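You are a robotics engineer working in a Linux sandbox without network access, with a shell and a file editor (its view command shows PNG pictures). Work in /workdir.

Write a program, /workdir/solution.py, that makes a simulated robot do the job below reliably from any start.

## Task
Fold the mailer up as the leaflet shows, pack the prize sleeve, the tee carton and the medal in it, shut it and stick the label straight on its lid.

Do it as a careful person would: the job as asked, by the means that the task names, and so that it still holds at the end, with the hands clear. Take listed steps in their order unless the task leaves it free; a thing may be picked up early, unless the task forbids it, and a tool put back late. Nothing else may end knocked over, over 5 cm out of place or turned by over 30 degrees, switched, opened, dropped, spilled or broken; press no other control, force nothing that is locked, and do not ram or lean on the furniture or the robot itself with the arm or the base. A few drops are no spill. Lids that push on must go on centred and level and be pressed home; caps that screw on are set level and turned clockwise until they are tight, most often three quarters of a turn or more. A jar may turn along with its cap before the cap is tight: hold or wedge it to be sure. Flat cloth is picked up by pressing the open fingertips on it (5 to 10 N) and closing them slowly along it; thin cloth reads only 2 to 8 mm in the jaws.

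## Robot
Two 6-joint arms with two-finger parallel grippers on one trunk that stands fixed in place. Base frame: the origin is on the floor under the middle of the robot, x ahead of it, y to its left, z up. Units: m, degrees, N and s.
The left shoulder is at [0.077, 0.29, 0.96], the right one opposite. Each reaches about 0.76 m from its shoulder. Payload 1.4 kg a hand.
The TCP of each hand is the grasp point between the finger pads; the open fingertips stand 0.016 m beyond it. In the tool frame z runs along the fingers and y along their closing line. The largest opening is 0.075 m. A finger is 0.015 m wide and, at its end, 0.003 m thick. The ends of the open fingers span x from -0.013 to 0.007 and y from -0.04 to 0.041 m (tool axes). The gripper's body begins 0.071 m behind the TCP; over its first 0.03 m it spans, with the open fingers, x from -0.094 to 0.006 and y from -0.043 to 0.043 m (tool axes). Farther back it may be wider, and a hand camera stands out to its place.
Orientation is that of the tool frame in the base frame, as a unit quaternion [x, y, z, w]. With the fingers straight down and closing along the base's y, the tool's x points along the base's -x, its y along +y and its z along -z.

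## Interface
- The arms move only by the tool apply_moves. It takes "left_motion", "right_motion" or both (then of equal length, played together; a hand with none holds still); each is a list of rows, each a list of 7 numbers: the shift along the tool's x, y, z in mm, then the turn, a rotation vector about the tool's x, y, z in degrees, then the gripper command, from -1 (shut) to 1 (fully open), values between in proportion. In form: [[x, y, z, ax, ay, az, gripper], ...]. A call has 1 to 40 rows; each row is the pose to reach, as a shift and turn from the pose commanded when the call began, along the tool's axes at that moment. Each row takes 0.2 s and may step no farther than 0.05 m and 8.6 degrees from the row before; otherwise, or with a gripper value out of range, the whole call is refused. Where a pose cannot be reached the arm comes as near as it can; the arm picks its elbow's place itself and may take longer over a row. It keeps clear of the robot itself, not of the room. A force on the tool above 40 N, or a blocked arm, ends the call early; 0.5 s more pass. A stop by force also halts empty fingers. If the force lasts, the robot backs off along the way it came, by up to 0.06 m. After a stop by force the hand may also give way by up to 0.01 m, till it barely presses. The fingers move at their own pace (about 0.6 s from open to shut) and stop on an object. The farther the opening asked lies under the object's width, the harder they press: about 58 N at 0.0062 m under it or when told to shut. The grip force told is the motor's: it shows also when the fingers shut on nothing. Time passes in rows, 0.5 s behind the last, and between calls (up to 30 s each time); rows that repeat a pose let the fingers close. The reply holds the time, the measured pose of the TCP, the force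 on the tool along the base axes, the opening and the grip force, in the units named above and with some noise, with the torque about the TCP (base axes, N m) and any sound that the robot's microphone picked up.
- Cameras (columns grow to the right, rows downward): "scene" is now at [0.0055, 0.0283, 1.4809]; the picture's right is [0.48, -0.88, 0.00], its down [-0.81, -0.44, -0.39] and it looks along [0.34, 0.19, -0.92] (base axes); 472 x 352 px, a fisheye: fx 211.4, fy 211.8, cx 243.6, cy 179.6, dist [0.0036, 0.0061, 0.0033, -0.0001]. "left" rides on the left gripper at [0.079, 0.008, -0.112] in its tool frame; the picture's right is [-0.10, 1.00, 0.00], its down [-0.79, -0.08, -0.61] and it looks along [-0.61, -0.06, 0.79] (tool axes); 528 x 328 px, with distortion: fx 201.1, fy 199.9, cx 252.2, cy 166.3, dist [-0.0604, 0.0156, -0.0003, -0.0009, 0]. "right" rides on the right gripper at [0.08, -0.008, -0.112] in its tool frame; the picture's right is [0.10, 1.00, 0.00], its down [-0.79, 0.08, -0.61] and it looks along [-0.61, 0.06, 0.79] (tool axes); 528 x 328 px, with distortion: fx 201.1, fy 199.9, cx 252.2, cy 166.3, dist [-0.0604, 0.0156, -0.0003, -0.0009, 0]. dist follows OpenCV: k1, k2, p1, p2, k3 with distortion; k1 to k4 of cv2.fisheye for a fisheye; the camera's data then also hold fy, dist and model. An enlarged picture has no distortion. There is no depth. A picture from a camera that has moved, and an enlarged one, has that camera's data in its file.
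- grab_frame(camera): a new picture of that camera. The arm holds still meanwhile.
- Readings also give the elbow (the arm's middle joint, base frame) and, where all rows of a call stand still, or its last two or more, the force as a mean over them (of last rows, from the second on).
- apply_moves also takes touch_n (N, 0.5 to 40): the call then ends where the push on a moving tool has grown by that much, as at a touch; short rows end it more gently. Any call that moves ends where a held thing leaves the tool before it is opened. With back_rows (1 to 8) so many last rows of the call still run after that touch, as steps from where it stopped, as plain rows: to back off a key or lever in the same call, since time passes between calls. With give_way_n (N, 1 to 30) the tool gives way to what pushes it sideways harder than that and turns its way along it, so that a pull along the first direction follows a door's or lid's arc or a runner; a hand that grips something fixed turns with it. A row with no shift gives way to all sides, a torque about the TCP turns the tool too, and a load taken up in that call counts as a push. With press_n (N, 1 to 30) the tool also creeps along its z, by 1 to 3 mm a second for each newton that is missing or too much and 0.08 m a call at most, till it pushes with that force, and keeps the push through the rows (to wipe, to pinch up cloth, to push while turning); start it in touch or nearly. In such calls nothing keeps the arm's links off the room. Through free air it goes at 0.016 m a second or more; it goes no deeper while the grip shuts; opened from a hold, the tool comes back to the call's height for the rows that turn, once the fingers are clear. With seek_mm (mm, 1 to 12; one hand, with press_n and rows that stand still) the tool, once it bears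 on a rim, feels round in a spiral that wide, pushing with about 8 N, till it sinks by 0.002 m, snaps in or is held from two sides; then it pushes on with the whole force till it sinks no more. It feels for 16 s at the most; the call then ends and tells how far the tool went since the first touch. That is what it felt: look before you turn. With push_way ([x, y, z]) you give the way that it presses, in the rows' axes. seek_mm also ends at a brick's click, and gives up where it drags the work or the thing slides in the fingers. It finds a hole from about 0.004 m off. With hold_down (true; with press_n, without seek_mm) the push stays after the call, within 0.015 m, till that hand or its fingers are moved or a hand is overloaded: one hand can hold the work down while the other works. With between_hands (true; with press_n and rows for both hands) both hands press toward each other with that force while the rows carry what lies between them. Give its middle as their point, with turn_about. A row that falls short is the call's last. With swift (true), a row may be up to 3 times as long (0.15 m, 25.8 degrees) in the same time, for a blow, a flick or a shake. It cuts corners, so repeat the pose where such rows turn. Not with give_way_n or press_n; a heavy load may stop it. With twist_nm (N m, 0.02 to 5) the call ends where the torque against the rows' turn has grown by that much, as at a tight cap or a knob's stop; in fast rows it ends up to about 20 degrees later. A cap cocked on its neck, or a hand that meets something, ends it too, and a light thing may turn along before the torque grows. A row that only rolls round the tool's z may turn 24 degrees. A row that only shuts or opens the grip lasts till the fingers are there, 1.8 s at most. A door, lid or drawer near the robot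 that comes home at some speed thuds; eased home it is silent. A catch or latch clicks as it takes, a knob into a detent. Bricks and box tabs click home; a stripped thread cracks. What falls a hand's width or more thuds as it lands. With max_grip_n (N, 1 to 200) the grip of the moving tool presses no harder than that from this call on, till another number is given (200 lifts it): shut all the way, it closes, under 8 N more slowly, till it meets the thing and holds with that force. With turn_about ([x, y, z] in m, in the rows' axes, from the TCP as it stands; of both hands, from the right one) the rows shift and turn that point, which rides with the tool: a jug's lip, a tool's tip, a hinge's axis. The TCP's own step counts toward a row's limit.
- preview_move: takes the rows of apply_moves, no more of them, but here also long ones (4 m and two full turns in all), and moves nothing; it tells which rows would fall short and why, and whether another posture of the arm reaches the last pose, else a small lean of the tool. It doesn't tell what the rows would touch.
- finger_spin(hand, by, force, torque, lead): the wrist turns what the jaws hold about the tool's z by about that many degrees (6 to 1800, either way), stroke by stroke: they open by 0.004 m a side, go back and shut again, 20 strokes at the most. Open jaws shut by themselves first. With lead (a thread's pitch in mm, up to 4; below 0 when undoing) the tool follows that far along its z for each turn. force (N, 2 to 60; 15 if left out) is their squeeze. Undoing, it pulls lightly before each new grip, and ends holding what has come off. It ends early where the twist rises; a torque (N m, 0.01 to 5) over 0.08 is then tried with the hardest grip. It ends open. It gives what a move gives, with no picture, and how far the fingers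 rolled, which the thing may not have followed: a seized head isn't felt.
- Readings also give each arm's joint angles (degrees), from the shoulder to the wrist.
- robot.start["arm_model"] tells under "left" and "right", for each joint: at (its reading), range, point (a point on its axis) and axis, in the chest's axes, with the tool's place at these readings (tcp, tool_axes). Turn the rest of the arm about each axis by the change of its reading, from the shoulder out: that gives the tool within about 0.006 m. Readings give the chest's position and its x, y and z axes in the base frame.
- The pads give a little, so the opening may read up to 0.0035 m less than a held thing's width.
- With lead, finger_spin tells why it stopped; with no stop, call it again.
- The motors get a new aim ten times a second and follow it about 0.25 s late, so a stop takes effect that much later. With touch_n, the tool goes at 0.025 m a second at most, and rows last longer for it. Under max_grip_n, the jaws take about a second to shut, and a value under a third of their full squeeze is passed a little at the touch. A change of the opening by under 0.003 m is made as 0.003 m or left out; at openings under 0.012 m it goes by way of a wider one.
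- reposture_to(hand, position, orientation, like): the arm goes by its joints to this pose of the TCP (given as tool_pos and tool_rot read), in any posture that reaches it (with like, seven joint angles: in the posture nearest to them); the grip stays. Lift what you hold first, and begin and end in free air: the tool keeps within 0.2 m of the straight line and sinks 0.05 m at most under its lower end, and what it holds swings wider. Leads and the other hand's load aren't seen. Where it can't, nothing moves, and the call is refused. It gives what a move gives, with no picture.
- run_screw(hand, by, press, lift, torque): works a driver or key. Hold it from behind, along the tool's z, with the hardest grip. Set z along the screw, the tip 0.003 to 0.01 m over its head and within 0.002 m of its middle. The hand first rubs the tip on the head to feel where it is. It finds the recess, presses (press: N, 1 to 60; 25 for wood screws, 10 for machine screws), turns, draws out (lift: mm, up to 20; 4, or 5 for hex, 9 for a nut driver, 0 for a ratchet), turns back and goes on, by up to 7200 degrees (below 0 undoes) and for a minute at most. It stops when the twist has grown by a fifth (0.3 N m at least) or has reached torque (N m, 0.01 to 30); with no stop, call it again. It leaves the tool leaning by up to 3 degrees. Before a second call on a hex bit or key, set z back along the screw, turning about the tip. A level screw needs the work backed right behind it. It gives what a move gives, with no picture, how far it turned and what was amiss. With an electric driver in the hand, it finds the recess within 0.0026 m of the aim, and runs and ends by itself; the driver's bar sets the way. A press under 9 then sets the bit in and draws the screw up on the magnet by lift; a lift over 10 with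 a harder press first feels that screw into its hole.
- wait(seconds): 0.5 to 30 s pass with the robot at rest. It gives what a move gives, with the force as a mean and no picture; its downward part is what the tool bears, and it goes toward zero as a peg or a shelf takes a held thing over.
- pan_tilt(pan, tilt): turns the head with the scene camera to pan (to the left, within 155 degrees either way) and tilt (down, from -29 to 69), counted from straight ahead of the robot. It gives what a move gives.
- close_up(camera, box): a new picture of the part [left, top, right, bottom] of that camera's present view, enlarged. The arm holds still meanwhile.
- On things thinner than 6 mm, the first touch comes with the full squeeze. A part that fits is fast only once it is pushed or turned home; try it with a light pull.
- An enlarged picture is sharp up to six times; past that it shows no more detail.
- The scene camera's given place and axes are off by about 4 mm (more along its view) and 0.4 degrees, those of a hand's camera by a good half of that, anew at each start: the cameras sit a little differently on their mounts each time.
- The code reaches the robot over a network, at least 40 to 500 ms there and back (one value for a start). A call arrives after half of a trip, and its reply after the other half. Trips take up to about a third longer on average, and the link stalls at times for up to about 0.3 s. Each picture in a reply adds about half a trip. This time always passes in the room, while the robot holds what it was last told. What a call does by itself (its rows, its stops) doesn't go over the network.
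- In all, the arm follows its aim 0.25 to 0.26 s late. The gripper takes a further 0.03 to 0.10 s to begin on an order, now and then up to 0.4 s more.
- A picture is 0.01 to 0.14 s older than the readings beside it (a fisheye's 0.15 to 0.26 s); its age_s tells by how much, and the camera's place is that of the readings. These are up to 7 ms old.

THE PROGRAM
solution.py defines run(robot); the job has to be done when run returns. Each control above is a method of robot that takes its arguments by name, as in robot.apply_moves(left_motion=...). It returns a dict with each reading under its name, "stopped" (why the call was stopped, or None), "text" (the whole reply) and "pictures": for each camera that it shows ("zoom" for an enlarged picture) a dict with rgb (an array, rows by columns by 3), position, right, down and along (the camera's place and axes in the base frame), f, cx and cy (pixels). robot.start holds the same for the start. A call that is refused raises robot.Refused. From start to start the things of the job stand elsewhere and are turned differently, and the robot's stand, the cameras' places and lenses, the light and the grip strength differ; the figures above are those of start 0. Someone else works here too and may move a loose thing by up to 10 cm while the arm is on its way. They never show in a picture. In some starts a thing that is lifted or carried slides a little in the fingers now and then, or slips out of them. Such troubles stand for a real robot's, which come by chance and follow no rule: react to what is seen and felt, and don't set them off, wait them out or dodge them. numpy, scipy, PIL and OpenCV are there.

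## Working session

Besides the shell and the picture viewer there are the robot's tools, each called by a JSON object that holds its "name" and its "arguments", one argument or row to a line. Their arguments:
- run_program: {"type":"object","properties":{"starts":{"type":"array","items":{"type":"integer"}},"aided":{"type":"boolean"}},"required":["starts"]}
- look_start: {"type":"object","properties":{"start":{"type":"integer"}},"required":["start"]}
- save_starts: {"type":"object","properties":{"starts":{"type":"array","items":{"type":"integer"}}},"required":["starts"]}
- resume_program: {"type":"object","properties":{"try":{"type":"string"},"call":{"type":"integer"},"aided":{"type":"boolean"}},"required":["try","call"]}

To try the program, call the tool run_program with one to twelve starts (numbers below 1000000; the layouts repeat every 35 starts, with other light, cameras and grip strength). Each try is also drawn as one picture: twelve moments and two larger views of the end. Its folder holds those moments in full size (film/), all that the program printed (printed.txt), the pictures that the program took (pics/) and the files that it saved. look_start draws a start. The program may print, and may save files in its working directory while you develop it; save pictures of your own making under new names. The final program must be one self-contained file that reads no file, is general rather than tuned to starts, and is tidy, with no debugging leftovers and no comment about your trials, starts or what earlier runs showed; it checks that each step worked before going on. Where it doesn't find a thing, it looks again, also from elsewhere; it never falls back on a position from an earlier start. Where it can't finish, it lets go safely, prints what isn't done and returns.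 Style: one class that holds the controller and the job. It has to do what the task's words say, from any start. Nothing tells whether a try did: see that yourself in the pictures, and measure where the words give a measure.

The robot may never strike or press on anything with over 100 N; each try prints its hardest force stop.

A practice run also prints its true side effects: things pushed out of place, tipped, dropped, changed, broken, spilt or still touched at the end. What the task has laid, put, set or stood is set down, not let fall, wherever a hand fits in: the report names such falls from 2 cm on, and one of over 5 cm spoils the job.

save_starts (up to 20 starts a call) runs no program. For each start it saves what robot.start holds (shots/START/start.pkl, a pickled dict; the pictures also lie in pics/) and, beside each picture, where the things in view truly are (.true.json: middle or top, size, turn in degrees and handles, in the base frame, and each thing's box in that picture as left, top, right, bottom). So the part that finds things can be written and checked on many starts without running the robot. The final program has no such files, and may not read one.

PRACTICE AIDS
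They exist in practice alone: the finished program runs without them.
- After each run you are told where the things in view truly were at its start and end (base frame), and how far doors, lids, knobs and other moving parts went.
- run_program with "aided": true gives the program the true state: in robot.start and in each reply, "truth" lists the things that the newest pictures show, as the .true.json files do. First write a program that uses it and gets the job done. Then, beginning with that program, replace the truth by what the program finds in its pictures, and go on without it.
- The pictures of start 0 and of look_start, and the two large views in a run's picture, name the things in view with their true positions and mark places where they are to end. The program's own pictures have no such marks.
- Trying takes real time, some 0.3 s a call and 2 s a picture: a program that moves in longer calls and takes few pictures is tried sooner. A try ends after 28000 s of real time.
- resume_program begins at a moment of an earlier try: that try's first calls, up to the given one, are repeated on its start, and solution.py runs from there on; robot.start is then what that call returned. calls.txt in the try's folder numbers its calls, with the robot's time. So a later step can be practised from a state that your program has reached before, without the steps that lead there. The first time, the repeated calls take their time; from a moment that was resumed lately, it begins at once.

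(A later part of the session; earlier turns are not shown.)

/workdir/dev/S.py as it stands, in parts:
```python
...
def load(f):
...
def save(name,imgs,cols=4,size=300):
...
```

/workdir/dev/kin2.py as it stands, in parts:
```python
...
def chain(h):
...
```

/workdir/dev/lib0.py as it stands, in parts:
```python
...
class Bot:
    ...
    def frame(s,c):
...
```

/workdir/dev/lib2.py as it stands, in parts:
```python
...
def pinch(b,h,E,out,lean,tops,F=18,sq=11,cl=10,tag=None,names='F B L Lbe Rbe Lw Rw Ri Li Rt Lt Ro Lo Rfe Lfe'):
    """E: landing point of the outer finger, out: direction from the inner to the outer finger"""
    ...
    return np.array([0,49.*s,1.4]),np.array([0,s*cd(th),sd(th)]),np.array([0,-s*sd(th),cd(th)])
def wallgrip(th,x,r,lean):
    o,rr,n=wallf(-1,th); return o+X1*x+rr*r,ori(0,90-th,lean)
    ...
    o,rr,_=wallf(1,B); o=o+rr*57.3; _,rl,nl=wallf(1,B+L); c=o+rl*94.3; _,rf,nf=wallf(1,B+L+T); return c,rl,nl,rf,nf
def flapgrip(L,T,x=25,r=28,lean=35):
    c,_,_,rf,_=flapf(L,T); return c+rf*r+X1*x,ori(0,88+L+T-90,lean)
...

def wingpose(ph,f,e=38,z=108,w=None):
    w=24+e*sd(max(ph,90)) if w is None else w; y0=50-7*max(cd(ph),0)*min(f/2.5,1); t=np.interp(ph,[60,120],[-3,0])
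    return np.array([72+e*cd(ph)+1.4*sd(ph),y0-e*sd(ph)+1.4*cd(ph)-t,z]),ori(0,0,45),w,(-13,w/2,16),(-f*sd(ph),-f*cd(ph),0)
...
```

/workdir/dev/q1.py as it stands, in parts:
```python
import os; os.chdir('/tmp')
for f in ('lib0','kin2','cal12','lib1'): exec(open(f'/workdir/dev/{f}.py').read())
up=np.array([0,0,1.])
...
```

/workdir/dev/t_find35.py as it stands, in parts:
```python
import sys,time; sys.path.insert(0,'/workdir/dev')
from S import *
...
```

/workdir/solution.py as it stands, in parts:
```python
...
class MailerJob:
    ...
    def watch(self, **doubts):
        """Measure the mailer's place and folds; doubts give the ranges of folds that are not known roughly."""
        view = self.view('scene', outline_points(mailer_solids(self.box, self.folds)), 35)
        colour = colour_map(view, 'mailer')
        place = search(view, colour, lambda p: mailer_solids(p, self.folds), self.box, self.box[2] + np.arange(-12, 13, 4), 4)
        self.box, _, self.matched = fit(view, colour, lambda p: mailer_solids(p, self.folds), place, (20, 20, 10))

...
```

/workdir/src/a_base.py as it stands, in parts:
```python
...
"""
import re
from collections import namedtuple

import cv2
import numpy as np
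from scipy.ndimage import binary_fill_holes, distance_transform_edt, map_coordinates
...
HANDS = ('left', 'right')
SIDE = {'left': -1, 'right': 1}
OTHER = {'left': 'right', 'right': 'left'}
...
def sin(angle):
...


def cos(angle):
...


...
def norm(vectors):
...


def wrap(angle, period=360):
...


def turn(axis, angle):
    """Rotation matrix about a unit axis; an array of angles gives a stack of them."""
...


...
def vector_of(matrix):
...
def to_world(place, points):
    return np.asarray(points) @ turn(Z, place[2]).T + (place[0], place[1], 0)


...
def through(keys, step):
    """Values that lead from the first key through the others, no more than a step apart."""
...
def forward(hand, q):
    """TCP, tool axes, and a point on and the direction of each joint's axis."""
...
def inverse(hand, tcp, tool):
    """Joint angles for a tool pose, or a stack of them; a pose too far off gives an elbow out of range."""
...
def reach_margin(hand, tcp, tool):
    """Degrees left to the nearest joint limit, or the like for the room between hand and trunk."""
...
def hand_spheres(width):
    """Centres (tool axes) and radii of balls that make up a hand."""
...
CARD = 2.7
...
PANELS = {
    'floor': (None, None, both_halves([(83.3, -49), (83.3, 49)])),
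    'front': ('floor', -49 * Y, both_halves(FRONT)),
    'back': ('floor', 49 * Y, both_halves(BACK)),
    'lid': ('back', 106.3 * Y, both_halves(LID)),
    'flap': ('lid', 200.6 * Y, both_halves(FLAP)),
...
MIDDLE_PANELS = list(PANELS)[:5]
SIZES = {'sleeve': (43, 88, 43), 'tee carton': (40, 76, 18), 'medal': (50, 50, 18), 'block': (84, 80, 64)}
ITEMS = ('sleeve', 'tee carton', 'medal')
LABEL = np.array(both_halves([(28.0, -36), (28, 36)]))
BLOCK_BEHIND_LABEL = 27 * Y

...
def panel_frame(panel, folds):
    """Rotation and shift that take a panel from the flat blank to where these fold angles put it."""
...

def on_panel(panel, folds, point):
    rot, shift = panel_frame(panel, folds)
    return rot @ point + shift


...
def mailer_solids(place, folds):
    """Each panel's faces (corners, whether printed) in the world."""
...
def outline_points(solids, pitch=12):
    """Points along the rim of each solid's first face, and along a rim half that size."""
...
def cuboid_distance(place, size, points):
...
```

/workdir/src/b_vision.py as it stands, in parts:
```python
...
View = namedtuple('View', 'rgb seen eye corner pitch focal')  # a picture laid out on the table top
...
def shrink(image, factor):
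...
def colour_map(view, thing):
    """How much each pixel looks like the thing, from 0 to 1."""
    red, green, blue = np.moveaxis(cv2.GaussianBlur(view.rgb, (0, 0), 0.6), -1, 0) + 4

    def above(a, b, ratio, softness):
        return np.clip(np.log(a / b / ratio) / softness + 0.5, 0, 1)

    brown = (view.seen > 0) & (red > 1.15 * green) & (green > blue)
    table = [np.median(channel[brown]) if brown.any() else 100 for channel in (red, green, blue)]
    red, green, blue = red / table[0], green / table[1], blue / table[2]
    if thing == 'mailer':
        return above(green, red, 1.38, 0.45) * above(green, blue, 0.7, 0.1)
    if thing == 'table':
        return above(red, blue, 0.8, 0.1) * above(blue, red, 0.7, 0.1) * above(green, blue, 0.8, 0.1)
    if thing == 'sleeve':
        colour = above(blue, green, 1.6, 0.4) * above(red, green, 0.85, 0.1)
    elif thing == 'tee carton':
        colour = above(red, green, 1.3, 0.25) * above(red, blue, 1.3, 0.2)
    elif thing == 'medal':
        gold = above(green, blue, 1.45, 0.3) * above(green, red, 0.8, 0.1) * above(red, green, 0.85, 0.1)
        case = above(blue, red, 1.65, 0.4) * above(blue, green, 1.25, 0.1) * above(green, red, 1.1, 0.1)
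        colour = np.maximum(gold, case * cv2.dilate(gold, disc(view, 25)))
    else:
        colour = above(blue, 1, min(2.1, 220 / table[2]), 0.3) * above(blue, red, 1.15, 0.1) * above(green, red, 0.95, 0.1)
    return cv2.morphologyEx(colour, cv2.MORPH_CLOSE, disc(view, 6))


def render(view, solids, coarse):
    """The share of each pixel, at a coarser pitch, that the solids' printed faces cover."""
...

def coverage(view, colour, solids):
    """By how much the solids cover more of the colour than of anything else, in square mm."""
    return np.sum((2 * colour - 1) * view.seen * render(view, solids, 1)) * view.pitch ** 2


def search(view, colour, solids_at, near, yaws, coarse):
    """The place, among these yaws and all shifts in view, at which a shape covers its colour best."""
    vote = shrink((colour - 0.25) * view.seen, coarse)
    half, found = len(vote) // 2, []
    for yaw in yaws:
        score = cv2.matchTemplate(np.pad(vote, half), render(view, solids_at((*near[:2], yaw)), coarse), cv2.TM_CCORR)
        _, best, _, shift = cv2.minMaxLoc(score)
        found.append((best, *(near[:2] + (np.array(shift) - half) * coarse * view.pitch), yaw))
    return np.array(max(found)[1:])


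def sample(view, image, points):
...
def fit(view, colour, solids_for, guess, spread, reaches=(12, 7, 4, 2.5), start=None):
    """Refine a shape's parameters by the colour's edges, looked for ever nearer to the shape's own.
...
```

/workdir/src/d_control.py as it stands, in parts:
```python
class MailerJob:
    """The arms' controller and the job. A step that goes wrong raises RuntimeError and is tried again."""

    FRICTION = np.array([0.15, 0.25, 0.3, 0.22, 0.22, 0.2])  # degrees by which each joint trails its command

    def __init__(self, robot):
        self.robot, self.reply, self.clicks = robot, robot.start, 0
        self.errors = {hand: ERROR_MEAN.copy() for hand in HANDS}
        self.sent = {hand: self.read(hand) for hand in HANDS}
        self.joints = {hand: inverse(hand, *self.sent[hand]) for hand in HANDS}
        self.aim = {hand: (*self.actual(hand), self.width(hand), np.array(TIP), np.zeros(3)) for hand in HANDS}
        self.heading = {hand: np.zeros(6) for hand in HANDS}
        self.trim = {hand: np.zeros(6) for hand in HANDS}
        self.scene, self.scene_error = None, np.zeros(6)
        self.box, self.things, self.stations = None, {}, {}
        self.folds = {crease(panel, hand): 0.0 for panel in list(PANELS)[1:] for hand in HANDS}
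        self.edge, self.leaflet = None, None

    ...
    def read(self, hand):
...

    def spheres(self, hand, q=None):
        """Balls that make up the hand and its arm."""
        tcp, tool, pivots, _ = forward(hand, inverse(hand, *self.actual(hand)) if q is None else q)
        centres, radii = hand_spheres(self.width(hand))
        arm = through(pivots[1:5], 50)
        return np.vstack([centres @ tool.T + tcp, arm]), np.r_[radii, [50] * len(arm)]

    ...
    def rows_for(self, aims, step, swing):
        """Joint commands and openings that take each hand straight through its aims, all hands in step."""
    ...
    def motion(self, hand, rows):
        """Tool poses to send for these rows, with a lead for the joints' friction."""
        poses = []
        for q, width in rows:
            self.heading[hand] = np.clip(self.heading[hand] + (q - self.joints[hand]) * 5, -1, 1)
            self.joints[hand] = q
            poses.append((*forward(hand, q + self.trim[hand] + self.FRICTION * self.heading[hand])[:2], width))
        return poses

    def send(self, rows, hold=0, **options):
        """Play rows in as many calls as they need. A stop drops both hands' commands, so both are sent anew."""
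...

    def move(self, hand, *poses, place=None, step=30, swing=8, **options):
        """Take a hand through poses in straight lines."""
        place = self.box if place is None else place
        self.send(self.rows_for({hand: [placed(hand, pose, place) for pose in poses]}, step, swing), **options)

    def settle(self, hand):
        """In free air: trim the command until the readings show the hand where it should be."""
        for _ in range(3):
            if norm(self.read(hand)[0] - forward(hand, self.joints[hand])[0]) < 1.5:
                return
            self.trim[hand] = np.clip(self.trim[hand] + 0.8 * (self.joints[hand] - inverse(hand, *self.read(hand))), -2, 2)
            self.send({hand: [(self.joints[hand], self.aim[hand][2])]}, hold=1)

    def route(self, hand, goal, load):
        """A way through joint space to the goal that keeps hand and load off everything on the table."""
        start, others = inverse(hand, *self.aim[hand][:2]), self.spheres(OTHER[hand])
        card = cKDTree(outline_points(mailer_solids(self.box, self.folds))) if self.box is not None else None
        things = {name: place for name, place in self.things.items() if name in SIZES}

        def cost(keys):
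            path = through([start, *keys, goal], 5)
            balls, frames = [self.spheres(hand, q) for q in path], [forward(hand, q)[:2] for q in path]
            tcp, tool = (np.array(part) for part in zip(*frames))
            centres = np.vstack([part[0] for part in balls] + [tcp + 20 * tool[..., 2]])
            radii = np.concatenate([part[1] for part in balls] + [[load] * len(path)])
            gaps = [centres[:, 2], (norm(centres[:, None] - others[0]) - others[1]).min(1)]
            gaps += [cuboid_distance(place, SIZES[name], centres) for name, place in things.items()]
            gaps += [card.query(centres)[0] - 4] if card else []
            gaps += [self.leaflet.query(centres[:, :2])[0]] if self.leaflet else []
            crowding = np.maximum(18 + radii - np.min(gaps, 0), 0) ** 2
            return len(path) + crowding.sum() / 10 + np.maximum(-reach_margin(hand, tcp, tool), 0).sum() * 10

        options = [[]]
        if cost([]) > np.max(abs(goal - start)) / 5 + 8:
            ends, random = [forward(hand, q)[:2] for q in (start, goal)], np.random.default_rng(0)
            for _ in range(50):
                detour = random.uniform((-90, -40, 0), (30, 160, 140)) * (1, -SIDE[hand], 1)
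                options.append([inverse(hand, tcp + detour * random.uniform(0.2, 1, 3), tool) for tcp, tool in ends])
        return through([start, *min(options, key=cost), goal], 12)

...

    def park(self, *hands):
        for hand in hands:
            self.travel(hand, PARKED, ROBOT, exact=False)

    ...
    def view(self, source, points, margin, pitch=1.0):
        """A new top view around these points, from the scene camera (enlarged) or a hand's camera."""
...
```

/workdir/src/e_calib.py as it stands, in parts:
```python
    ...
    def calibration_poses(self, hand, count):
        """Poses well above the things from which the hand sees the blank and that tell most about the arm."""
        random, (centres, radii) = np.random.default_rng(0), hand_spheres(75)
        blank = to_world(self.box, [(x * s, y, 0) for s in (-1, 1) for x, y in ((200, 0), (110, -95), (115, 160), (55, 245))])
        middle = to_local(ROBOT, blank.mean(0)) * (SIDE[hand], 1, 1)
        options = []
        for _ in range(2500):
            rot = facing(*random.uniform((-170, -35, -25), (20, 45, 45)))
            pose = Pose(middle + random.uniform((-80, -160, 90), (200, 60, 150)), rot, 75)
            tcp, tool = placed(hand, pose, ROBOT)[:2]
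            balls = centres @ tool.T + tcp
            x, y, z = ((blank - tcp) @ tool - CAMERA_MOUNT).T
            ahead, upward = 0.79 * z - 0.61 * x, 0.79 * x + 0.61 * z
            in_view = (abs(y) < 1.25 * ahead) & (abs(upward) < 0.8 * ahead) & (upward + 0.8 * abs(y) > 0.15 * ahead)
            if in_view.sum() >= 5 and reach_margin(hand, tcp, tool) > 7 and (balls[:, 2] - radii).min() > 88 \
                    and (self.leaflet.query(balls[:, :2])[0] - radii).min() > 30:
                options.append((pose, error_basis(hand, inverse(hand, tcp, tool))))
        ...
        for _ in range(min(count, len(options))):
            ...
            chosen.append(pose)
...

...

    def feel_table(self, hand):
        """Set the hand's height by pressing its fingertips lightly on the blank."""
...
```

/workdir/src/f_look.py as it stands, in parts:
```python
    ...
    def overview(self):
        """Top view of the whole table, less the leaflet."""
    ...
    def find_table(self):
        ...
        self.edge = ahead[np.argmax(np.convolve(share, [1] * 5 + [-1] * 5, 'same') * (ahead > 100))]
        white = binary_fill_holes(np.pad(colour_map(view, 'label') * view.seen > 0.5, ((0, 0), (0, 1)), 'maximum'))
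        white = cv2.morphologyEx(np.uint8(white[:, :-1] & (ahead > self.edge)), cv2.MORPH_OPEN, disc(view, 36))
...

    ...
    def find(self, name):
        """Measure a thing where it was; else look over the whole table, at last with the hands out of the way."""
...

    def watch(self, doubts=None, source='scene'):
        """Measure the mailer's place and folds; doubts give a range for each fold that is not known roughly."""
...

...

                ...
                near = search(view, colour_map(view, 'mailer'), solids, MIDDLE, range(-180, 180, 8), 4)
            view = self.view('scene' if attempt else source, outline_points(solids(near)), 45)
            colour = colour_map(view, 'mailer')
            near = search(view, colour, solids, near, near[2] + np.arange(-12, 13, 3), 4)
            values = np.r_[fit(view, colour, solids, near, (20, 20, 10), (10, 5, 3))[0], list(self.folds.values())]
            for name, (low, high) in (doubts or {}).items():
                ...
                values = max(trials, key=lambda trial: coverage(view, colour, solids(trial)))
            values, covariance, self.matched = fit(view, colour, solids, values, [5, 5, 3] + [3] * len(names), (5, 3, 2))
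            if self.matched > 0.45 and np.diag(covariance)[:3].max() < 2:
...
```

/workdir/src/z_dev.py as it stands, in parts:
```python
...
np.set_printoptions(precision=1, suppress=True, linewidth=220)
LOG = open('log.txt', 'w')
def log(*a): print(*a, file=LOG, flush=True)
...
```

View /tmp/m.png

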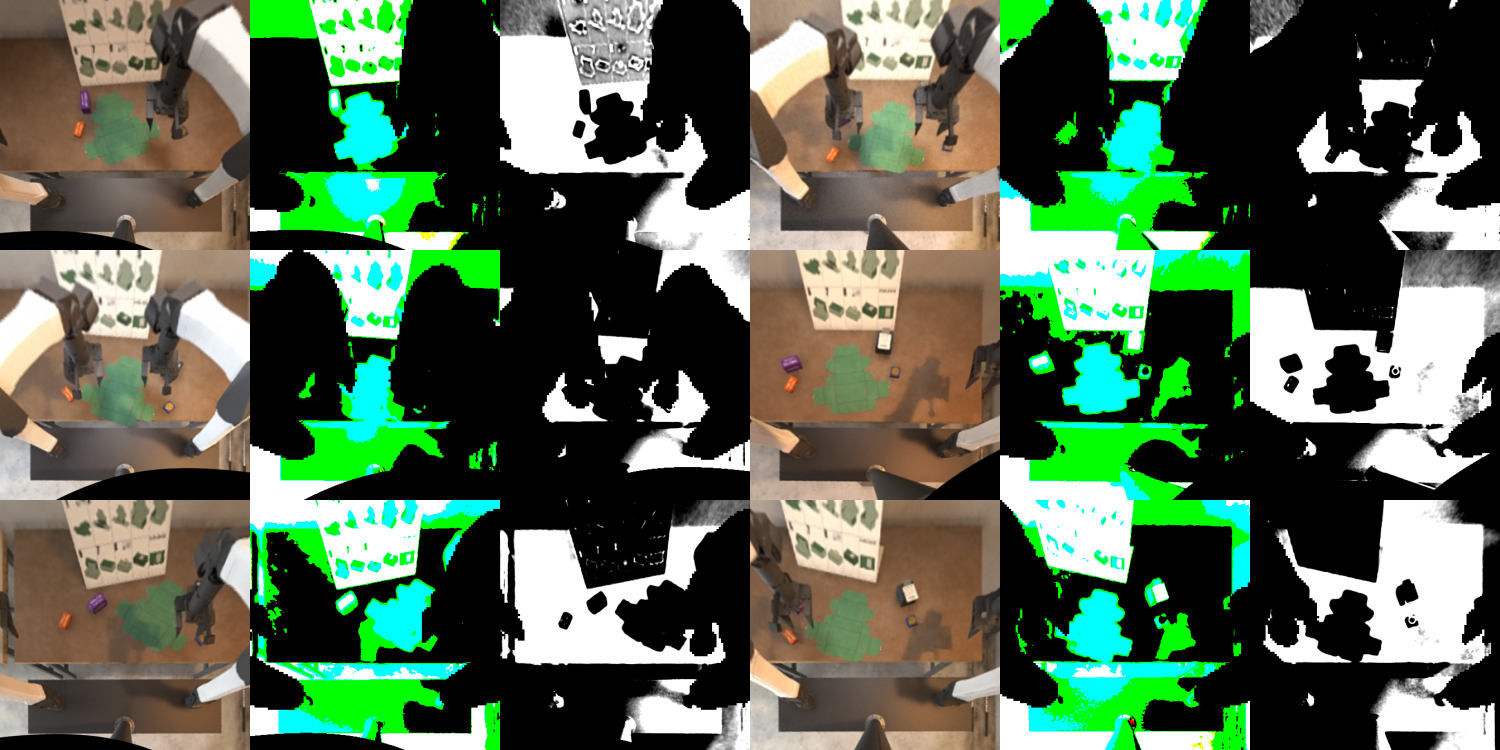

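```bash
cd /workdir && python3 - <<'E'
p='src/b_vision.py'; s=open(p).read()
s=s.replace("""        colour = above(blue, 1, min(2.1, 220 / table[2]), 0.3) * above(blue, red, 1.15, 0.1) * above(green, red, 0.95, 0.1)
""","""        bright = min(2.05 if thing == 'label' else 1.6, 220 / table[2])
        colour = above(blue, 1, bright, 0.3) * above(red, 1, 1.15, 0.1) * above(green, red, 0.95, 0.1)
""")
open(p,'w').write(s)
p='src/f_look.py'; s=open(p).read()
s=s.replace("np.pad(colour_map(view, 'label')","np.pad(colour_map(view, 'leaflet')")
open(p,'w').write(s)
p='src/a_base.py'; s=open(p).read()
s=s.replace("""    return np.asarray(points) @ turn(Z, place[2]).T + (place[0], place[1], 0)
""","""    place = np.asarray(place, float)
    return (turn(Z, place[..., 2]) @ np.asarray(points)[..., None])[..., 0] + place * (1, 1, 0)
""")
s=s.replace("""SIZES = {'sleeve': (43, 88, 43), 'tee carton': (40, 76, 18), 'medal': (50, 50, 18), 'block': (84, 80, 64)}
ITEMS = ('sleeve', 'tee carton', 'medal')
""","""SIZES = {'sleeve': (43, 88, 43), 'tee carton': (40, 76, 18), 'medal': (50, 50, 18), 'block': (84, 104, 64),
         'open box': (245, 125, 205), 'shut box': (170, 102, 60)}
PRIZES = ('sleeve', 'tee carton', 'medal')
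""").replace("BLOCK_BEHIND_LABEL = 27 * Y","BLOCK_BEHIND_LABEL = 15 * Y  # the block's size includes the label's free end")
s=s.replace('''def on_panel(panel, folds, point):
    rot, shift = panel_frame(panel, folds)
    return rot @ point + shift
''','''def chain(panel):
    """The panels that lead from the floor to this one."""
    return chain(PANELS[panel][0]) + [panel] if PANELS[panel][0] else []


def folded(panel, angles):
    """A panel's frame for the last fold angles of its chain; those before them lie flat."""
    return panel_frame(panel, dict(zip(chain(panel)[::-1], np.atleast_1d(angles)[::-1])))
''')
s=s.replace("import re\nfrom collections import namedtuple\n","import re\nfrom collections import namedtuple\nfrom functools import partial\nfrom itertools import product\n")
open(p,'w').write(s)
E
cat > src/c_poses.py <<'E'
# ---------------------------------------------------------------- hand poses

TIP = (0, 0, 16)
# The tool's point `tip` lies `at` a spot and pushes there with `force`.
Pose = namedtuple('Pose', 'at rot width tip force', defaults=(TIP, (0, 0, 0)))
# Fingers astride a panel: where they end and which way they point in the flat blank, and the face of the tool's y.
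Grip = namedtuple('Grip', 'panel point heading side')
# A panel's rim is pinched up off the table at one grip, with these forces, and then taken by another at these angles.
Rim = namedtuple('Rim', 'pinch press squeeze grip angles')


def down(newtons):
    return -newtons * Z


def finger(side, width, x=0):
    """The end of one finger, in tool axes."""
    return x, side * width / 2, 16


def facing(camera, ahead=0, across=0):
    """Fingers down with the camera toward an azimuth, then their tips swung across the box and ahead."""
    return turn(X, ahead) @ turn(Y, across) @ turn(Z, camera) @ turn(X, 180)


def shifted(pose, by=(0, 0, 0), back=0, **changes):
    """The pose moved by an offset and drawn back along its fingers, without its push."""
    return pose._replace(**{'at': np.add(pose.at, by) - back * pose.rot[:, 2], 'force': down(0), **changes})


def placed(hand, pose, place):
    """TCP, tool axes, opening, pushing point (tool axes) and force in the world; place may be a stack."""
    place, flip = np.asarray(place, float), np.array([1, SIDE[hand], 1])
    axes = turn(Z, place[..., 2]) * (SIDE[hand], 1, 1)
    tool, tip = axes @ pose.rot * flip, pose.tip * flip
    return place * (1, 1, 0) + axes @ pose.at - tool @ tip, tool, pose.width, tip, axes @ pose.force


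def along(pose_at, keys, step):
    """Poses of a family whose parameters go through the keys."""
    return [pose_at(*values) for values in [keys[0], *through(keys, step)]]


def astride(grip, angles, push=0):
    rot, shift = folded(grip.panel, angles)
    ahead, across = turn(Z, grip.heading) @ X, grip.side * Z
    return Pose(rot @ (*grip.point, 0) + shift, rot @ np.transpose([np.cross(across, ahead), across, ahead]), 0, TIP, down(push))


def bending(grip, keys, push=0):
    """Poses that hold a panel while its fold angles go through the keys."""
    return [astride(grip, angles, push) for angles in through(keys, 6.5)]


def outward(rim):
    hinge = PANELS[rim.grip.panel][1]
    return hinge / norm(hinge)


def pinching(rim, tilt=0, width=75, push=0):
    """The inner finger on the panel and the outer one beyond its rim, the hand tilted about the inner one."""
    at = (*rim.pinch.point, 0) - 75 * outward(rim)
    return Pose(at, astride(rim.pinch, 88 + tilt).rot, width, finger(rim.pinch.side, width), down(push))


def scooping(rim):
    """Poses that slip one finger along the table under a lifted rim."""
    point = np.array([*rim.grip.point, 0])
    depth = ((*rim.pinch.point, 0) - point) @ outward(rim)
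    keys = [(depth + 15, 60, 45, 0), (depth + 8, 12, 35, 0), (depth + 3, 3, 35, 1), (0, 3, 35, 1)]
    return [Pose(point + out * outward(rim) + up * Z, astride(rim.grip, angle).rot, 40, finger(-rim.grip.side, 40), down(push))
            for out, up, angle, push in keys]


def lifting(rim):
    return [pinching(rim), pinching(rim, 30), *scooping(rim)]


def straddling(lean):
    """One finger inside a side wall and one outside."""
    return turn(Y, lean) @ facing(-90, 28)


def behind_side(outer, top, inner, reach, lean, width, push):
    """One finger behind the inner panel and one behind the outer, as they rise."""
    rot, shift = folded('inner', (outer, top, inner))
    at = PANELS['inner'][1] + (reach, -4, -np.interp(outer + top + inner, (120, 200), (5, 1.5)))
    return Pose(rot @ at + shift, straddling(lean), width, finger(1, width), rot @ Z * push)


def over_side(x, z, lean, inward, push):
    """The outer finger keeps the wall upright while the inner one rolls the panel down into the box."""
    width = (87 - x) / cos(lean)
    return Pose((x, -4, z), straddling(lean), width, finger(1, width), (-inward, 0, -push))


def behind_wing(angle, push=0, width=None):
    """One finger on the wing's outer face, the other behind the upright lid."""
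    width = width or 24 + 38 * sin(max(angle, 90))
    lid = 50 - 2.8 * max(cos(angle), 0) * push + np.interp(angle, (60, 120), (3, 0))  # it yields to the push
    swing = turn(Z, -angle)
    return Pose(swing @ (38, 1.4, 0) + (72, lid, 108), facing(0, 0, 45), width, finger(1, width, -13), swing @ Y * -push)


def on_flap(lid, flap, reach, ahead, width, flap_moment, lid_moment, push):
    """One finger on the flap's outer face, pushing so as to bend both creases; the other behind the lid."""
    rot, shift = folded('flap', (90.8, lid, flap))
    lever = rot @ (0, reach, -1.4)
    at = rot @ PANELS['flap'][1] + shift + lever + 18 * X
    levers = np.cross(X, [lever, at - (0, 49, 58.7)])[:, 1:]
    force = np.r_[0, np.linalg.solve(levers, (flap_moment, lid_moment))] + down(push)
    return Pose(at, facing(0, ahead, 40), width, finger(1, width, 7), force)


def on_lid(at, ahead, width, push):
    """The hind finger on top of the lid."""
    return Pose(at, facing(0, ahead, 40), width, finger(-1, width, 7), down(push))


def on_prize(name, lean=30):
    return Pose((27 if name == 'sleeve' else 8) * Z, facing(-90, lean), 0)


def packing(name, hand):
    """Poses that take a prize from beside the box, in front of the wing, to its seat."""
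    pose, (x, y, z) = on_prize(name), SEATS[name] * np.array([SIDE[hand], 1, 1])
    return [shifted(pose, by) for by in [(215, -25, 35), (150, -25, 76), (x, -25, 76), (x, y, 72), (x, y, z + 4), (x, y, z)]]


def on_label(tilt, across, y=-23, z=0):
    """The jaws on the label's free end, in the label's frame."""
    return Pose((0, y, SIZES['block'][2] + 1 + z), facing(0, tilt, across), 0)


ROBOT = (0, 0, -90)
PARKED = Pose((450, 225, 220), facing(-90), 75)
SEATS = {'sleeve': (-30, 8, CARD), 'tee carton': (26, 7, CARD), 'medal': (24, 7, CARD + 18)}
LABEL_SEAT = np.array([20, 0, 60])

FRONT_RIM = Rim(Grip('front', (35, -111), 105, -1), 20, 15, Grip('front', (-32, -81), 112, -1), 35)
EAR_RIM = Rim(Grip('back ear', (129, 72), 170, 1), 15, 9, Grip('back ear', (104, 74), 188, 1), 40)
SIDE_RIM = Rim(Grip('inner', (206, -22), 160, 1), 18, 13, Grip('inner', (180, -15), 165, 1), (0, 8, 27))
BACK_EAR = Grip('back ear', (110, 78.5), 218, 1)
FRONT_EAR = Grip('front ear', (109, -82), 80, 1)
FLAP_END = Grip('flap', (25, 228.6), 225, 1)

BACK_WALL_KEYS = [(50, 65), (85, 25), (105, 0), (146, 0)]
SIDE_KEYS = [SIDE_RIM.angles, (30, 15, 25), (60, 12, 20), (80, 10, 15), (38, 6, 16)]
HOLD_FRONT = astride(Grip('front', (44, -85), 120, -1), 88)
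HOLD_BACK = Grip('back ear', (108, 81), 226, 1)
HOLD_SIDE = Pose((80, -27, 42), facing(-90, 30), 0)
HOLD_FLAT = [[Pose((x, 0, 0), facing(*way), 0)] for x in (135, 110) for way in [(0, 0, 30), (-45, 20, 25), (-90, 30, 15), (-90, 30, -5)]]
HOLD_LABEL = Pose((0, 22, 57), facing(0, 0, 40), 0, (7, 0, 16), down(7))

RAISE_SIDE = along(behind_side, [(20, 1, 15, 33, 45, 36, 0), (32, 1, 15, 33, 45, 42, 0), (60, 3, 16, 26, 35, 46, 1.3),
                                 (88, 8, 20, 18, 30, 38, 2.2), (90, 30, 25, 15, 32, 31, 3.5)], 8)
ROLL_SIDE = along(over_side, [(67, 72, 34, 2, 3), (66, 60, 30, 2, 7), (65, 46, 20, 1.5, 8), (58, 30, 8, 1, 6), (53, 10, -1, 1, 3)], 3.5)
PULL_SIDE = [Pose((86, -4, 9), straddling(-1), width, finger(-1, width), down(1)) for width in (28, 22, 16, 10)]
LATCH_SIDE = [Pose((75.5, -4, 9), straddling(-lean), 0, finger(1, (9 + 38 * sin(lean)) / cos(lean)), (1, 0, -8))
              for lean in range(4, 19, 2)]
PUSH_WING = [behind_wing(angle, np.interp(angle, (-20, 10, 100, 130), (0, 2.5, 2.5, 2))) for angle in through([-42, 130], 8)]
SQUEEZE_WING = [behind_wing(132, 1, 36)] + [behind_wing(angle, 0, CARD + 38 * sin(angle)) for angle in through([132, 167], 8)]
LEAVE_WING = [behind_wing(140, 0, 36), behind_wing(120), behind_wing(90), behind_wing(60), shifted(behind_wing(60), (60, 0, 30))]
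TUCK_FLAP = along(on_flap, [(0, 50, 33, 15, 56, 0, 0, 0), (14, 62, 33, 8, 52, 60, 110, 0), (17, 88, 32, 0, 48, 110, 150, 0),
                            (17, 97, 32, 0, 35, 120, 150, 0), (21, 125, 32, 0, 25, 100, 200, 0),
                            (33, 135, 33, 10, 23, 60, 250, 0), (52, 135, 34, 26, 25, 0, 0, 4.5),
                            (72, 128, 36, 42, 32, 0, 0, 5.5)], 4)

# Where the mailer stands for each part of the work: its folds then, and each hand's poses, with their alternatives.
WALLS_UP = {'front': 88, 'back': 85}
STATIONS = {
    'front': ({}, [('left', [lifting(FRONT_RIM) + bending(FRONT_RIM.grip, [30, 150])[::3]]), ('right', HOLD_FLAT)]),
    'ear': ({'front': 88}, [('left', [lifting(EAR_RIM) + bending(EAR_RIM.grip, [35, 110])[::3]
                                      + bending(BACK_EAR, [(-5, 65), (35, 65)])[::3]]), ('right', HOLD_FLAT)]),
    'back': ({'front': 88, 'back': 40}, [('left', [bending(BACK_EAR, BACK_WALL_KEYS + [(83, 0)])[::2]])]),
    **{f'{hand} ears': (WALLS_UP, [(hand, [bending(BACK_EAR, [(83, -10), (76, 138)])[::4] + bending(FRONT_EAR, [(86, -15), (86, 145)])[::4]]),
                                   (OTHER[hand], HOLD_FLAT)]) for hand in HANDS},
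    **{f'{hand} side': (WALLS_UP, [(hand, [lifting(SIDE_RIM) + bending(SIDE_RIM.grip, SIDE_KEYS)[::3] + RAISE_SIDE[::3] + LATCH_SIDE[::7]]),
                                   (OTHER[hand], [[HOLD_FRONT, astride(HOLD_BACK, (85, 82))]])]) for hand in HANDS},
    'packing': (dict(WALLS_UP, **{f'{hand} {panel}': 90 for hand in HANDS for panel in chain('inner')}),
                [(hand, [packing('sleeve', hand) + [HOLD_SIDE] + PUSH_WING[::7]]) for hand in HANDS]),
}
STATIONS['lid'] = (STATIONS['packing'][0], [('right', [TUCK_FLAP[::12] + TUCK_FLAP[-1:] + [shifted(astride(FLAP_END, (88, 0, 0)), back=50)]
                                                       + bending(FLAP_END, [(88, 0, 0), (88, -7, 95)])[::7]])])


E
cat > /tmp/a.py <<'E'
import sys; sys.path.insert(0,'/workdir/dev')
from S import *
O={}
exec(''.join(open(f'/workdir/dev/{f}.py').read() for f in ('lib0','model','lib1','lib2')).replace("open('log.txt'","open('/tmp/log.txt'"),O)
def c(n,p,o): print(n,np.round(np.abs(np.array(p.at)-o[0]).max(),2),np.round(np.abs(p.rot-o[1]).max(),3),*( [p.width-o[2],np.abs(np.array(p.tip)-o[3]).max(),np.abs(np.array(p.force)-o[4]).max().round(3)] if len(o)>2 else []))
c('front',astride(FRONT_RIM.grip,70),O['wallgrip'](70,-32,32,22)); c('hold',HOLD_FRONT,O['wallgrip'](88,44,36,30))
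c('ear',astride(EAR_RIM.grip,60),O['eargrip'](1,0,60,24,25,8,1)); c('be',astride(BACK_EAR,(70,50)),O['eargrip'](1,70,50,30,29.5,38,1)); c('fe',astride(FRONT_EAR,(86,50)),O['eargrip'](-1,86,50,29,33,100,-1)); c('hb',astride(HOLD_BACK,(86,82)),O['eargrip'](1,86,82,28,32,46,1))
c('side',astride(SIDE_RIM.grip,(30,15,25)),(O['chain3'](30,15,25,32.8)-15*Y,O['rot']('y',20)@O['ori'](-90,15,0))); c('flap',astride(FLAP_END,(88,-7,95)),O['flapgrip'](-7,95,25,28,45))
c('die',over_side(66,60,30,2,7),O['die'](66,60,30,-2,-7)); c('wing',behind_wing(40,2.5),O['wingpose'](40,2.5)); c('wing',behind_wing(110,2),O['wingpose'](110,2)); c('tuck',on_flap(21,125,32,0,25,100,200,1),O['flaptip'](21,125,32,0,25,.1,.2,1))
c('pinch',pinching(FRONT_RIM,20),((35,-36,0),O['rot'](-X,18)@O['ori'](0,0,15))); c('pinch',pinching(SIDE_RIM,20),((131,-22,0),O['rot'](-Y,18)@O['ori'](-90,20,0))); c('pinch',pinching(EAR_RIM,20),((54,72,0),O['rot'](-Y,18)@O['ori'](-90,10,0)))
print(len(TUCK_FLAP),len(ROLL_SIDE),len(RAISE_SIDE))
E
cat dev/mk | head -8; python3 /tmp/a.py; grep -n "def move" -A3 dev/lib[01].py | cut -c1-200
```

```text
#!/bin/bash
cd /workdir; cat dev/lib0.py dev/kin2.py dev/cal12.py dev/lib1.py dev/lib2.py $(for f in "$@"; do echo dev/$f.py; done) > solution.py
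front 0.05 0.0
hold 0.05 0.0
ear 0.05 0.0
be 0.05 0.0
fe 0.05 0.0
hb 0.05 0.0
side 0.05 0.0
flap 0.05 0.0
die 0 0.0 0.0 0.0 0
wing 0.0 0.0 0.0 0.0 0.0
wing 0.0 0.0 0.0 0.0 0.0
tuck 0.05 0.0 0 0.0 0.0
pinch 0.0 0.0
pinch 0.0 0.0
pinch 0.0 0.0
141 21 14
dev/lib0.py:27:    def move(s,paths,step=0.03,turn=7.0,hold=0,**k):
dev/lib0.py-28-        """paths: hand -> list of (p,R,grip) waypoints, equal counts"""
dev/lib0.py-29-        hands=list(paths); cur={h:(*s.cmd[h],s.grip[h]) for h in hands}; rows={h:[] for h in hands}
dev/lib0.py-30-        for i in range(len(paths[hands[0]])):
```

```bash
cd /workdir && python3 - <<'E'
p='src/c_poses.py'; s=open(p).read()
s=s.replace('''pushing so as to bend both creases; the other''','''bending both creases by moments in N cm; the other''')
s=s.replace("levers = np.cross(X, [lever, at - (0, 49, 58.7)])[:, 1:]","levers = np.cross(X, [lever, at - (0, 49, 58.7)])[:, 1:] / 10")
s=s.replace("52, 60, 110, 0), (17, 88, 32, 0, 48, 110, 150, 0)","52, 6, 11, 0), (17, 88, 32, 0, 48, 11, 15, 0)").replace("35, 120, 150, 0), (21, 125, 32, 0, 25, 100, 200, 0)","35, 12, 15, 0), (21, 125, 32, 0, 25, 10, 20, 0)").replace("23, 60, 250, 0)","23, 6, 25, 0)")
open(p,'w').write(s)

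p='src/d_control.py'; s=open(p).read()
a=s.index("    def move(self"); b=s.index("    def park(self")
s=s[:a]+'''    def move(self, hand, *poses, place=None, step=30, swing=8, **options):
        """Take a hand through poses in straight lines."""
        place = self.box if place is None else place
        self.send(self.rows_for({hand: [placed(hand, pose, place) for pose in poses]}, step, swing), **options)

    def route(self, hand, goal, load):
        """A way through joint space to the goal that keeps hand and load off everything on the table."""
        start, others = inverse(hand, *self.aim[hand][:2]), self.spheres(OTHER[hand])
        card = cKDTree(outline_points(mailer_solids(self.box, self.folds))) if self.box is not None else None

        def cost(keys):
            path = through([start, *keys, goal], 4)
            tcp, tool = (np.array(part) for part in zip(*(forward(hand, q)[:2] for q in path)))
            centres, radii = (np.concatenate(part) for part in zip(*(self.spheres(hand, q, load) for q in path)))
            gaps = [centres[:, 2], self.room(centres, self.things), (norm(centres[:, None] - others[0]) - others[1]).min(1)]
            gaps += [card.query(centres)[0] - 4] if card else []
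            crowding = np.maximum(18 + radii - np.min(gaps, 0), 0) ** 2
            return len(path) + crowding.sum() / 10 + np.maximum(-reach_margin(hand, tcp, tool), 0).sum() * 10

        options = [[]]
        if cost([]) > np.max(abs(goal - start)) / 4 + 8:
            ends, random = [forward(hand, q)[:2] for q in (start, goal)], np.random.default_rng(0)
            for _ in range(40):
                detour = random.uniform((-90, -40, 0), (30, 160, 140)) * (1, -SIDE[hand], 1)
                options.append([inverse(hand, tcp + detour * random.uniform(0.1, 1, 3), tool) for tcp, tool in ends])
        return through([start, *min(options, key=cost), goal], 12)

    def travel(self, hand, pose, place=None, load=()):
        """Take a hand to a pose through free air; load holds points of what it carries, in tool axes."""
        aim = placed(hand, pose, self.box if place is None else place)
        if norm(aim[0] - self.aim[hand][0]) + norm(vector_of(aim[1].T @ self.aim[hand][1])) + abs(aim[2] - self.aim[hand][2]) < 1:
            return
        path = self.route(hand, inverse(hand, *aim[:2]), load)
        self.send(self.rows_for({hand: [(*forward(hand, q)[:2], *aim[2:]) for q in path]}, 48, 8.3), hold=1)
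        if norm(self.read(hand)[0] - self.sent[hand][0]) > 8:  # the robot's idea of the command has parted from ours
            self.sent[hand] = self.read(hand)
            self.move(hand, pose, place=place, hold=1)

'''+s[b:]
s=s.replace("self.travel(hand, PARKED, ROBOT, exact=False)","self.travel(hand, PARKED, ROBOT)")
s=s.replace("        self.trim = {hand: np.zeros(6) for hand in HANDS}\n","").replace("q + self.trim[hand] + self.FRICTION","q + self.FRICTION")
s=s.replace('''    def spheres(self, hand, q=None):
        """Balls that make up the hand and its arm."""''','''    def spheres(self, hand, q=None, load=()):
        """Balls that make up the hand, its load and its arm."""''')
s=s.replace("return np.vstack([centres @ tool.T + tcp, arm]), np.r_[radii, [50] * len(arm)]","return np.vstack([[*centres, *load] @ tool.T + tcp, arm]), np.r_[radii, [0] * len(load), [50] * len(arm)]")
s=s.replace("self.box, self.things, self.stations = None, {}, {}","self.box, self.things, self.stations, self.packed = None, {}, {}, []")
open(p,'w').write(s)

p='src/e_calib.py'; s=open(p).read()
s=s[:s.index("    def feel_table")]
s=s.replace("(self.leaflet.query(balls[:, :2])[0] - radii).min() > 30","(self.room(balls, {}) - radii).min() > 30").replace(", ROBOT, exact=False)",", ROBOT)")
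open(p,'w').write(s)

p='src/f_look.py'; s=open(p).read()
s=s.replace("def watch(self, doubts=None, source='scene'):","def watch(self, doubts=None):").replace("self.view('scene' if attempt else source, outline","self.view('scene', outline")
a=s.index("            values = np.r_[fit(view"); b=s.index("            values, covariance, self.matched")
s=s[:a]+'''            near = fit(view, colour, solids, near, (20, 20, 10), (10, 5, 3))[0]
            values = [*near, *likely_folds(view, colour, near, self.folds, doubts or {}).values()]
'''+s[b:]
s=s.replace('''    def watch(''','''    def find_block(self):
        """Measure the label and the block that it lies on; the label's free end is its frame's -y."""
        if 'block' in self.things:
            self.things['label'] = np.r_[to_world(self.things['block'], -BLOCK_BEHIND_LABEL)[:2], self.things['block'][2]]
        try:
            label = self.find('label')
        finally:
            self.things.pop('label', None)
        label[2] = wrap(label[2] + 90, 180) - 90
        self.things['block'] = np.r_[to_world(label, BLOCK_BEHIND_LABEL)[:2], label[2]]
        return label

    def watch(''')
open(p,'w').write(s)

p='src/b_vision.py'; s=open(p).read()
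a=s.index("def coverage("); b=s.index("def search(")
s=s[:a]+'''def likely_folds(view, colour, place, folds, doubts):
    """The fold angles, those in doubt within their ranges, with which the mailer covers its colour best."""
    def best(trials, coarse):
        vote = shrink((2 * colour - 1) * view.seen, coarse)
        return max(trials, key=lambda trial: np.sum(vote * render(view, mailer_solids(place, trial), coarse)))

    def angles(name, step):
        return [{name: angle} for angle in np.linspace(*doubts[name], int(np.ptp(doubts[name]) / step) + 2)]

    if len(doubts) > 1:
        grid = product(*(angles(name, 24) for name in doubts))
        folds = best([folds] + [dict(folds, **{name: part[name] for name, part in zip(doubts, parts)}) for parts in grid], 4)
    for name in doubts:
        folds = best([dict(folds, **angle) for angle in angles(name, 4)], 2)
    return folds


'''+s[b:]
open(p,'w').write(s)
E
cat > src/g_plan.py <<'E'
    # ------------------------------------------------------------ planning

    def room(self, points, things):
        """Distance from each point to the leaflet or the nearest of these things."""
        gaps = [sample(*self.leaflet, np.clip(points, -600, 1100)) if self.leaflet else np.full(points.shape[:-1], np.inf)]
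        return np.min(gaps + [cuboid_distance(place, SIZES[name], points) for name, place in things.items() if name in SIZES], 0)

    def fixtures(self):
        return {'block': self.things['block']}

    def ease(self, hand, poses, places, things):
        """How easily the hand takes all the poses at each place; below zero it cannot, or would touch something."""
        places = np.reshape(places, (-1, 3))
        ease = np.full(len(places), self.AMPLE)
        for pose in poses:
            live, (centres, radii) = ease > -self.AMPLE, hand_spheres(pose.width)
            tcp, tool, _, tip, _ = placed(hand, pose, places[live])
            gap = (self.room(tcp[:, None] + centres @ tool.swapaxes(1, 2), things) - radii).min(1)
            if pose.at[2] < 5:  # fingers that bear on the table need it under them
                gap = np.minimum(gap, (tcp + tool @ TIP)[:, 0] - abs(tool[:, 0, 1]) * pose.width / 2 - self.edge - 4)
            ease[live] = np.min([ease[live], reach_margin(hand, tcp, tool), gap / 2], 0)
        return ease

    def box_ease(self, folds, places):
        """The like for the mailer, which must stay off the fixtures and on the table."""
        places = np.reshape(places, (-1, 1, 3))
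        points = to_world(places, outline_points(mailer_solids((0, 0, 0), folds), 35))
        gaps = [self.room(points, self.fixtures()).min(1), (points[..., 0] + points[..., 2]).min(1) - self.edge + 45,
                places[:, 0, 0] - self.edge - 65]
        return np.minimum(np.min(gaps, 0) / 2, self.AMPLE)

    def fitness(self, station, places):
        folds, needs = STATIONS[station]
        places, ease = np.reshape(places, (-1, 3)), self.box_ease(folds, places)
        for hand, options in needs:
            live = ease > -self.AMPLE
            ease[live] = np.minimum(ease[live], np.max([self.ease(hand, poses, places[live], self.fixtures()) for poses in options], 0))
        return ease

    def choose(self, hand, options, place, things):
        return max(options, key=lambda poses: self.ease(hand, poses, place, things).min())

    def way(self, start, goal, folds):
        """Places that lead the mailer from one place to another, turning either way and round what is between."""
        def cost(places):
            return len(places) + np.sum((self.AMPLE - self.box_ease(folds, places)) ** 2) / 4

        def path(swing, detour):
            keys = np.linspace(start, (*goal[:2], start[2] + swing), 5)[[0, 1, 3, 4]] + np.outer([0, 1, 1, 0], detour)
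            return np.array([start, *through(keys * self.LEVER, 12) / self.LEVER])

        swing = wrap(goal[2] - start[2])
        swings = [swing, swing - np.copysign(360, swing)][:1 + (abs(swing) > 90)]
        return min((path(swing, (x, y, 0)) for swing in swings for x in (0, -25, 25, 50) for y in (0, 40, -40, 80, 130)), key=cost)

    def plan(self):
        """Choose where the mailer stands for each part of the work."""
        grid = np.array(list(product(range(300, 541, 15), range(-120, 301, 20), range(-138, 1, 6))), float)
        place = self.box
        for station in STATIONS:
            offset = np.c_[grid[:, :2] - place[:2], wrap(grid[:, 2] - place[2])]
            place = self.stations[station] = grid[np.argmax(self.fitness(station, grid) - norm(offset * self.LEVER) / 100)]

    def used_space(self):
        """Balls that hold the mailer and the hands at all stations to come, as far as they come near the table."""
        place, folds, points, balls = self.box, self.folds, [], []
        for station, goal in self.stations.items():
            points.append(to_world(self.way(place, goal, folds)[:, None], outline_points(mailer_solids((0, 0, 0), folds), 30)))
            place, (folds, needs) = goal, STATIONS[station]
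            for hand, options in needs:
                for pose in self.choose(hand, options, place, self.fixtures()):
                    (tcp, tool), (centres, radii) = placed(hand, pose, place)[:2], hand_spheres(pose.width)
                    balls.append(np.c_[tcp + centres @ tool.T, radii])
        balls = np.vstack(balls + [np.insert(np.vstack(points).reshape(-1, 3), 3, 5, axis=1)])
        return balls[balls[:, 2] - balls[:, 3] < 70]

E
cat > dev/t_plan.py <<'E'
import sys,time; sys.path.insert(0,'/workdir/dev')
from S import *
NM={'sleeve':'prize sleeve','tee carton':'tee carton','medal':'medal'}
L=pickle.load(open('/workdir/data/layouts.pkl','rb'))
def mk(s):
    st=pickle.load(open(f'/workdir/shots/{s}/start.pkl','rb')); l=L[s]; T=l['T']
    class R: start=st
    j=MailerJob(R); j.edge=l['edge']; v=View(*l['leaflet'][0]); m=np.uint8(l['leaflet'][1]<=0); n,lab,stt,_=cv2.connectedComponentsWithStats(m); j.leaflet=v,l['leaflet'][1]
    P=lambda n,d=0:np.array([T[n]['centre'][0]*1000,T[n]['centre'][1]*1000,T[n]['yaw']+d])
    j.box=P('mailer'); j.things={n:P(NM[n],-90) for n in NM}; j.label=P('label'); j.things['block']=np.r_[to_world(j.label,BLOCK_BEHIND_LABEL)[:2],j.label[2]]
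    return j
if __name__=='__main__':
  for s in map(int,sys.argv[1:]) if sys.argv[1:] else range(35):
    j=mk(s); t=time.time(); j.plan(); place,folds=j.box,{}; w=[]
    for n,g in j.stations.items(): w.append(j.box_ease(folds,j.way(place,g,folds)).min()); place,folds=g,STATIONS[n][0]
    print(s,int(j.edge),j.things['block'][:2].astype(int),' '.join(f"{n[0]}{n.split()[-1][0]}({p[0]:.0f},{p[1]:.0f},{p[2]:.0f})={j.fitness(n,p)[0]:.0f}" for n,p in j.stations.items()),'way',np.round(w).astype(int).min(),f'{time.time()-t:.0f}s',flush=True)
E
python3 dev/t_find35.py | cut -d' ' -f1,2 | tr '\n' ';'; python3 dev/t_plan.py 12 0 3
```

```text
0 270.0;1 273.0;2 192.0;3 192.0;4 276.0;5 273.0;6 228.0;7 273.0;8 231.0;9 279.0;10 312.0;11 222.0;12 270.0;13 213.0;14 267.0;15 270.0;16 225.0;17 228.0;18 267.0;19 222.0;20 183.0;21 321.0;22 222.0;23 318.0;24 273.0;25 228.0;26 228.0;27 225.0;28 312.0;29 219.0;30 519.0;31 186.0;32 312.0;33 222.0;34 312.0;Traceback (most recent call last):
  File "/workdir/dev/t_plan.py", line 14, in <module>
    j=mk(s); t=time.time(); j.plan(); place,folds=j.box,{}; w=[]
                            ~~~~~~^^
  File "src", line 1028, in plan
  File "src", line 1000, in fitness
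  File "src", line 996, in box_ease
AttributeError: 'MailerJob' object has no attribute 'AMPLE'
```

```bash
cd /workdir && python3 - <<'E'
p='src/d_control.py'; s=open(p).read()
s=s.replace("trails its command\n","trails its command\n    AMPLE = 9.0  # ease beyond this is of no further use\n    LEVER = np.array([1, 1, 2.5])  # mm that a unit of a place's x, y and yaw counts for\n")
open(p,'w').write(s)
E
cat > /tmp/a.py <<'E'
import sys,time; sys.path.insert(0,'/workdir/dev')
from S import *
imgs=[]
for s in (30,31,15,10):
    st=pickle.load(open(f'/workdir/shots/{s}/start.pkl','rb'))
    class R: start=st
    j=MailerJob(R); j.call=lambda c,**k:st; v=j.overview(); f=lambda a:np.rot90(a)[:,::-1]
    imgs+=[f(v.rgb),f(colour_map(v,'table')*v.seen)]
save('/tmp/m.png',imgs,4,250)
E
python3 /tmp/a.py; python3 dev/t_plan.py 12 0 3
```

```text
12 270 [ 616 -171] ff(420,60,-48)=9 ee(420,60,-48)=9 bb(480,40,-30)=9 le(420,100,-96)=9 re(375,-20,-72)=9 ls(405,-20,-84)=9 rs(405,-20,-84)=9 pp(405,-20,-84)=9 ll(480,60,-96)=9 way 6 8s
0 270 [ 657 -257] ff(450,120,-24)=9 ee(450,120,-30)=9 bb(495,80,-30)=9 le(465,180,-84)=9 re(375,-20,-72)=9 ls(405,-20,-84)=9 rs(405,-20,-84)=9 pp(405,-20,-84)=9 ll(480,60,-96)=9 way 9 8s
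3 192 [ 415 -304] ff(390,-20,-48)=9 ee(375,0,-54)=9 bb(375,0,-96)=9 le(375,20,-108)=9 re(315,40,-60)=9 ls(345,40,-90)=9 rs(345,100,-84)=9 pp(360,100,-90)=9 ll(390,140,-90)=9 way 0 8s
```

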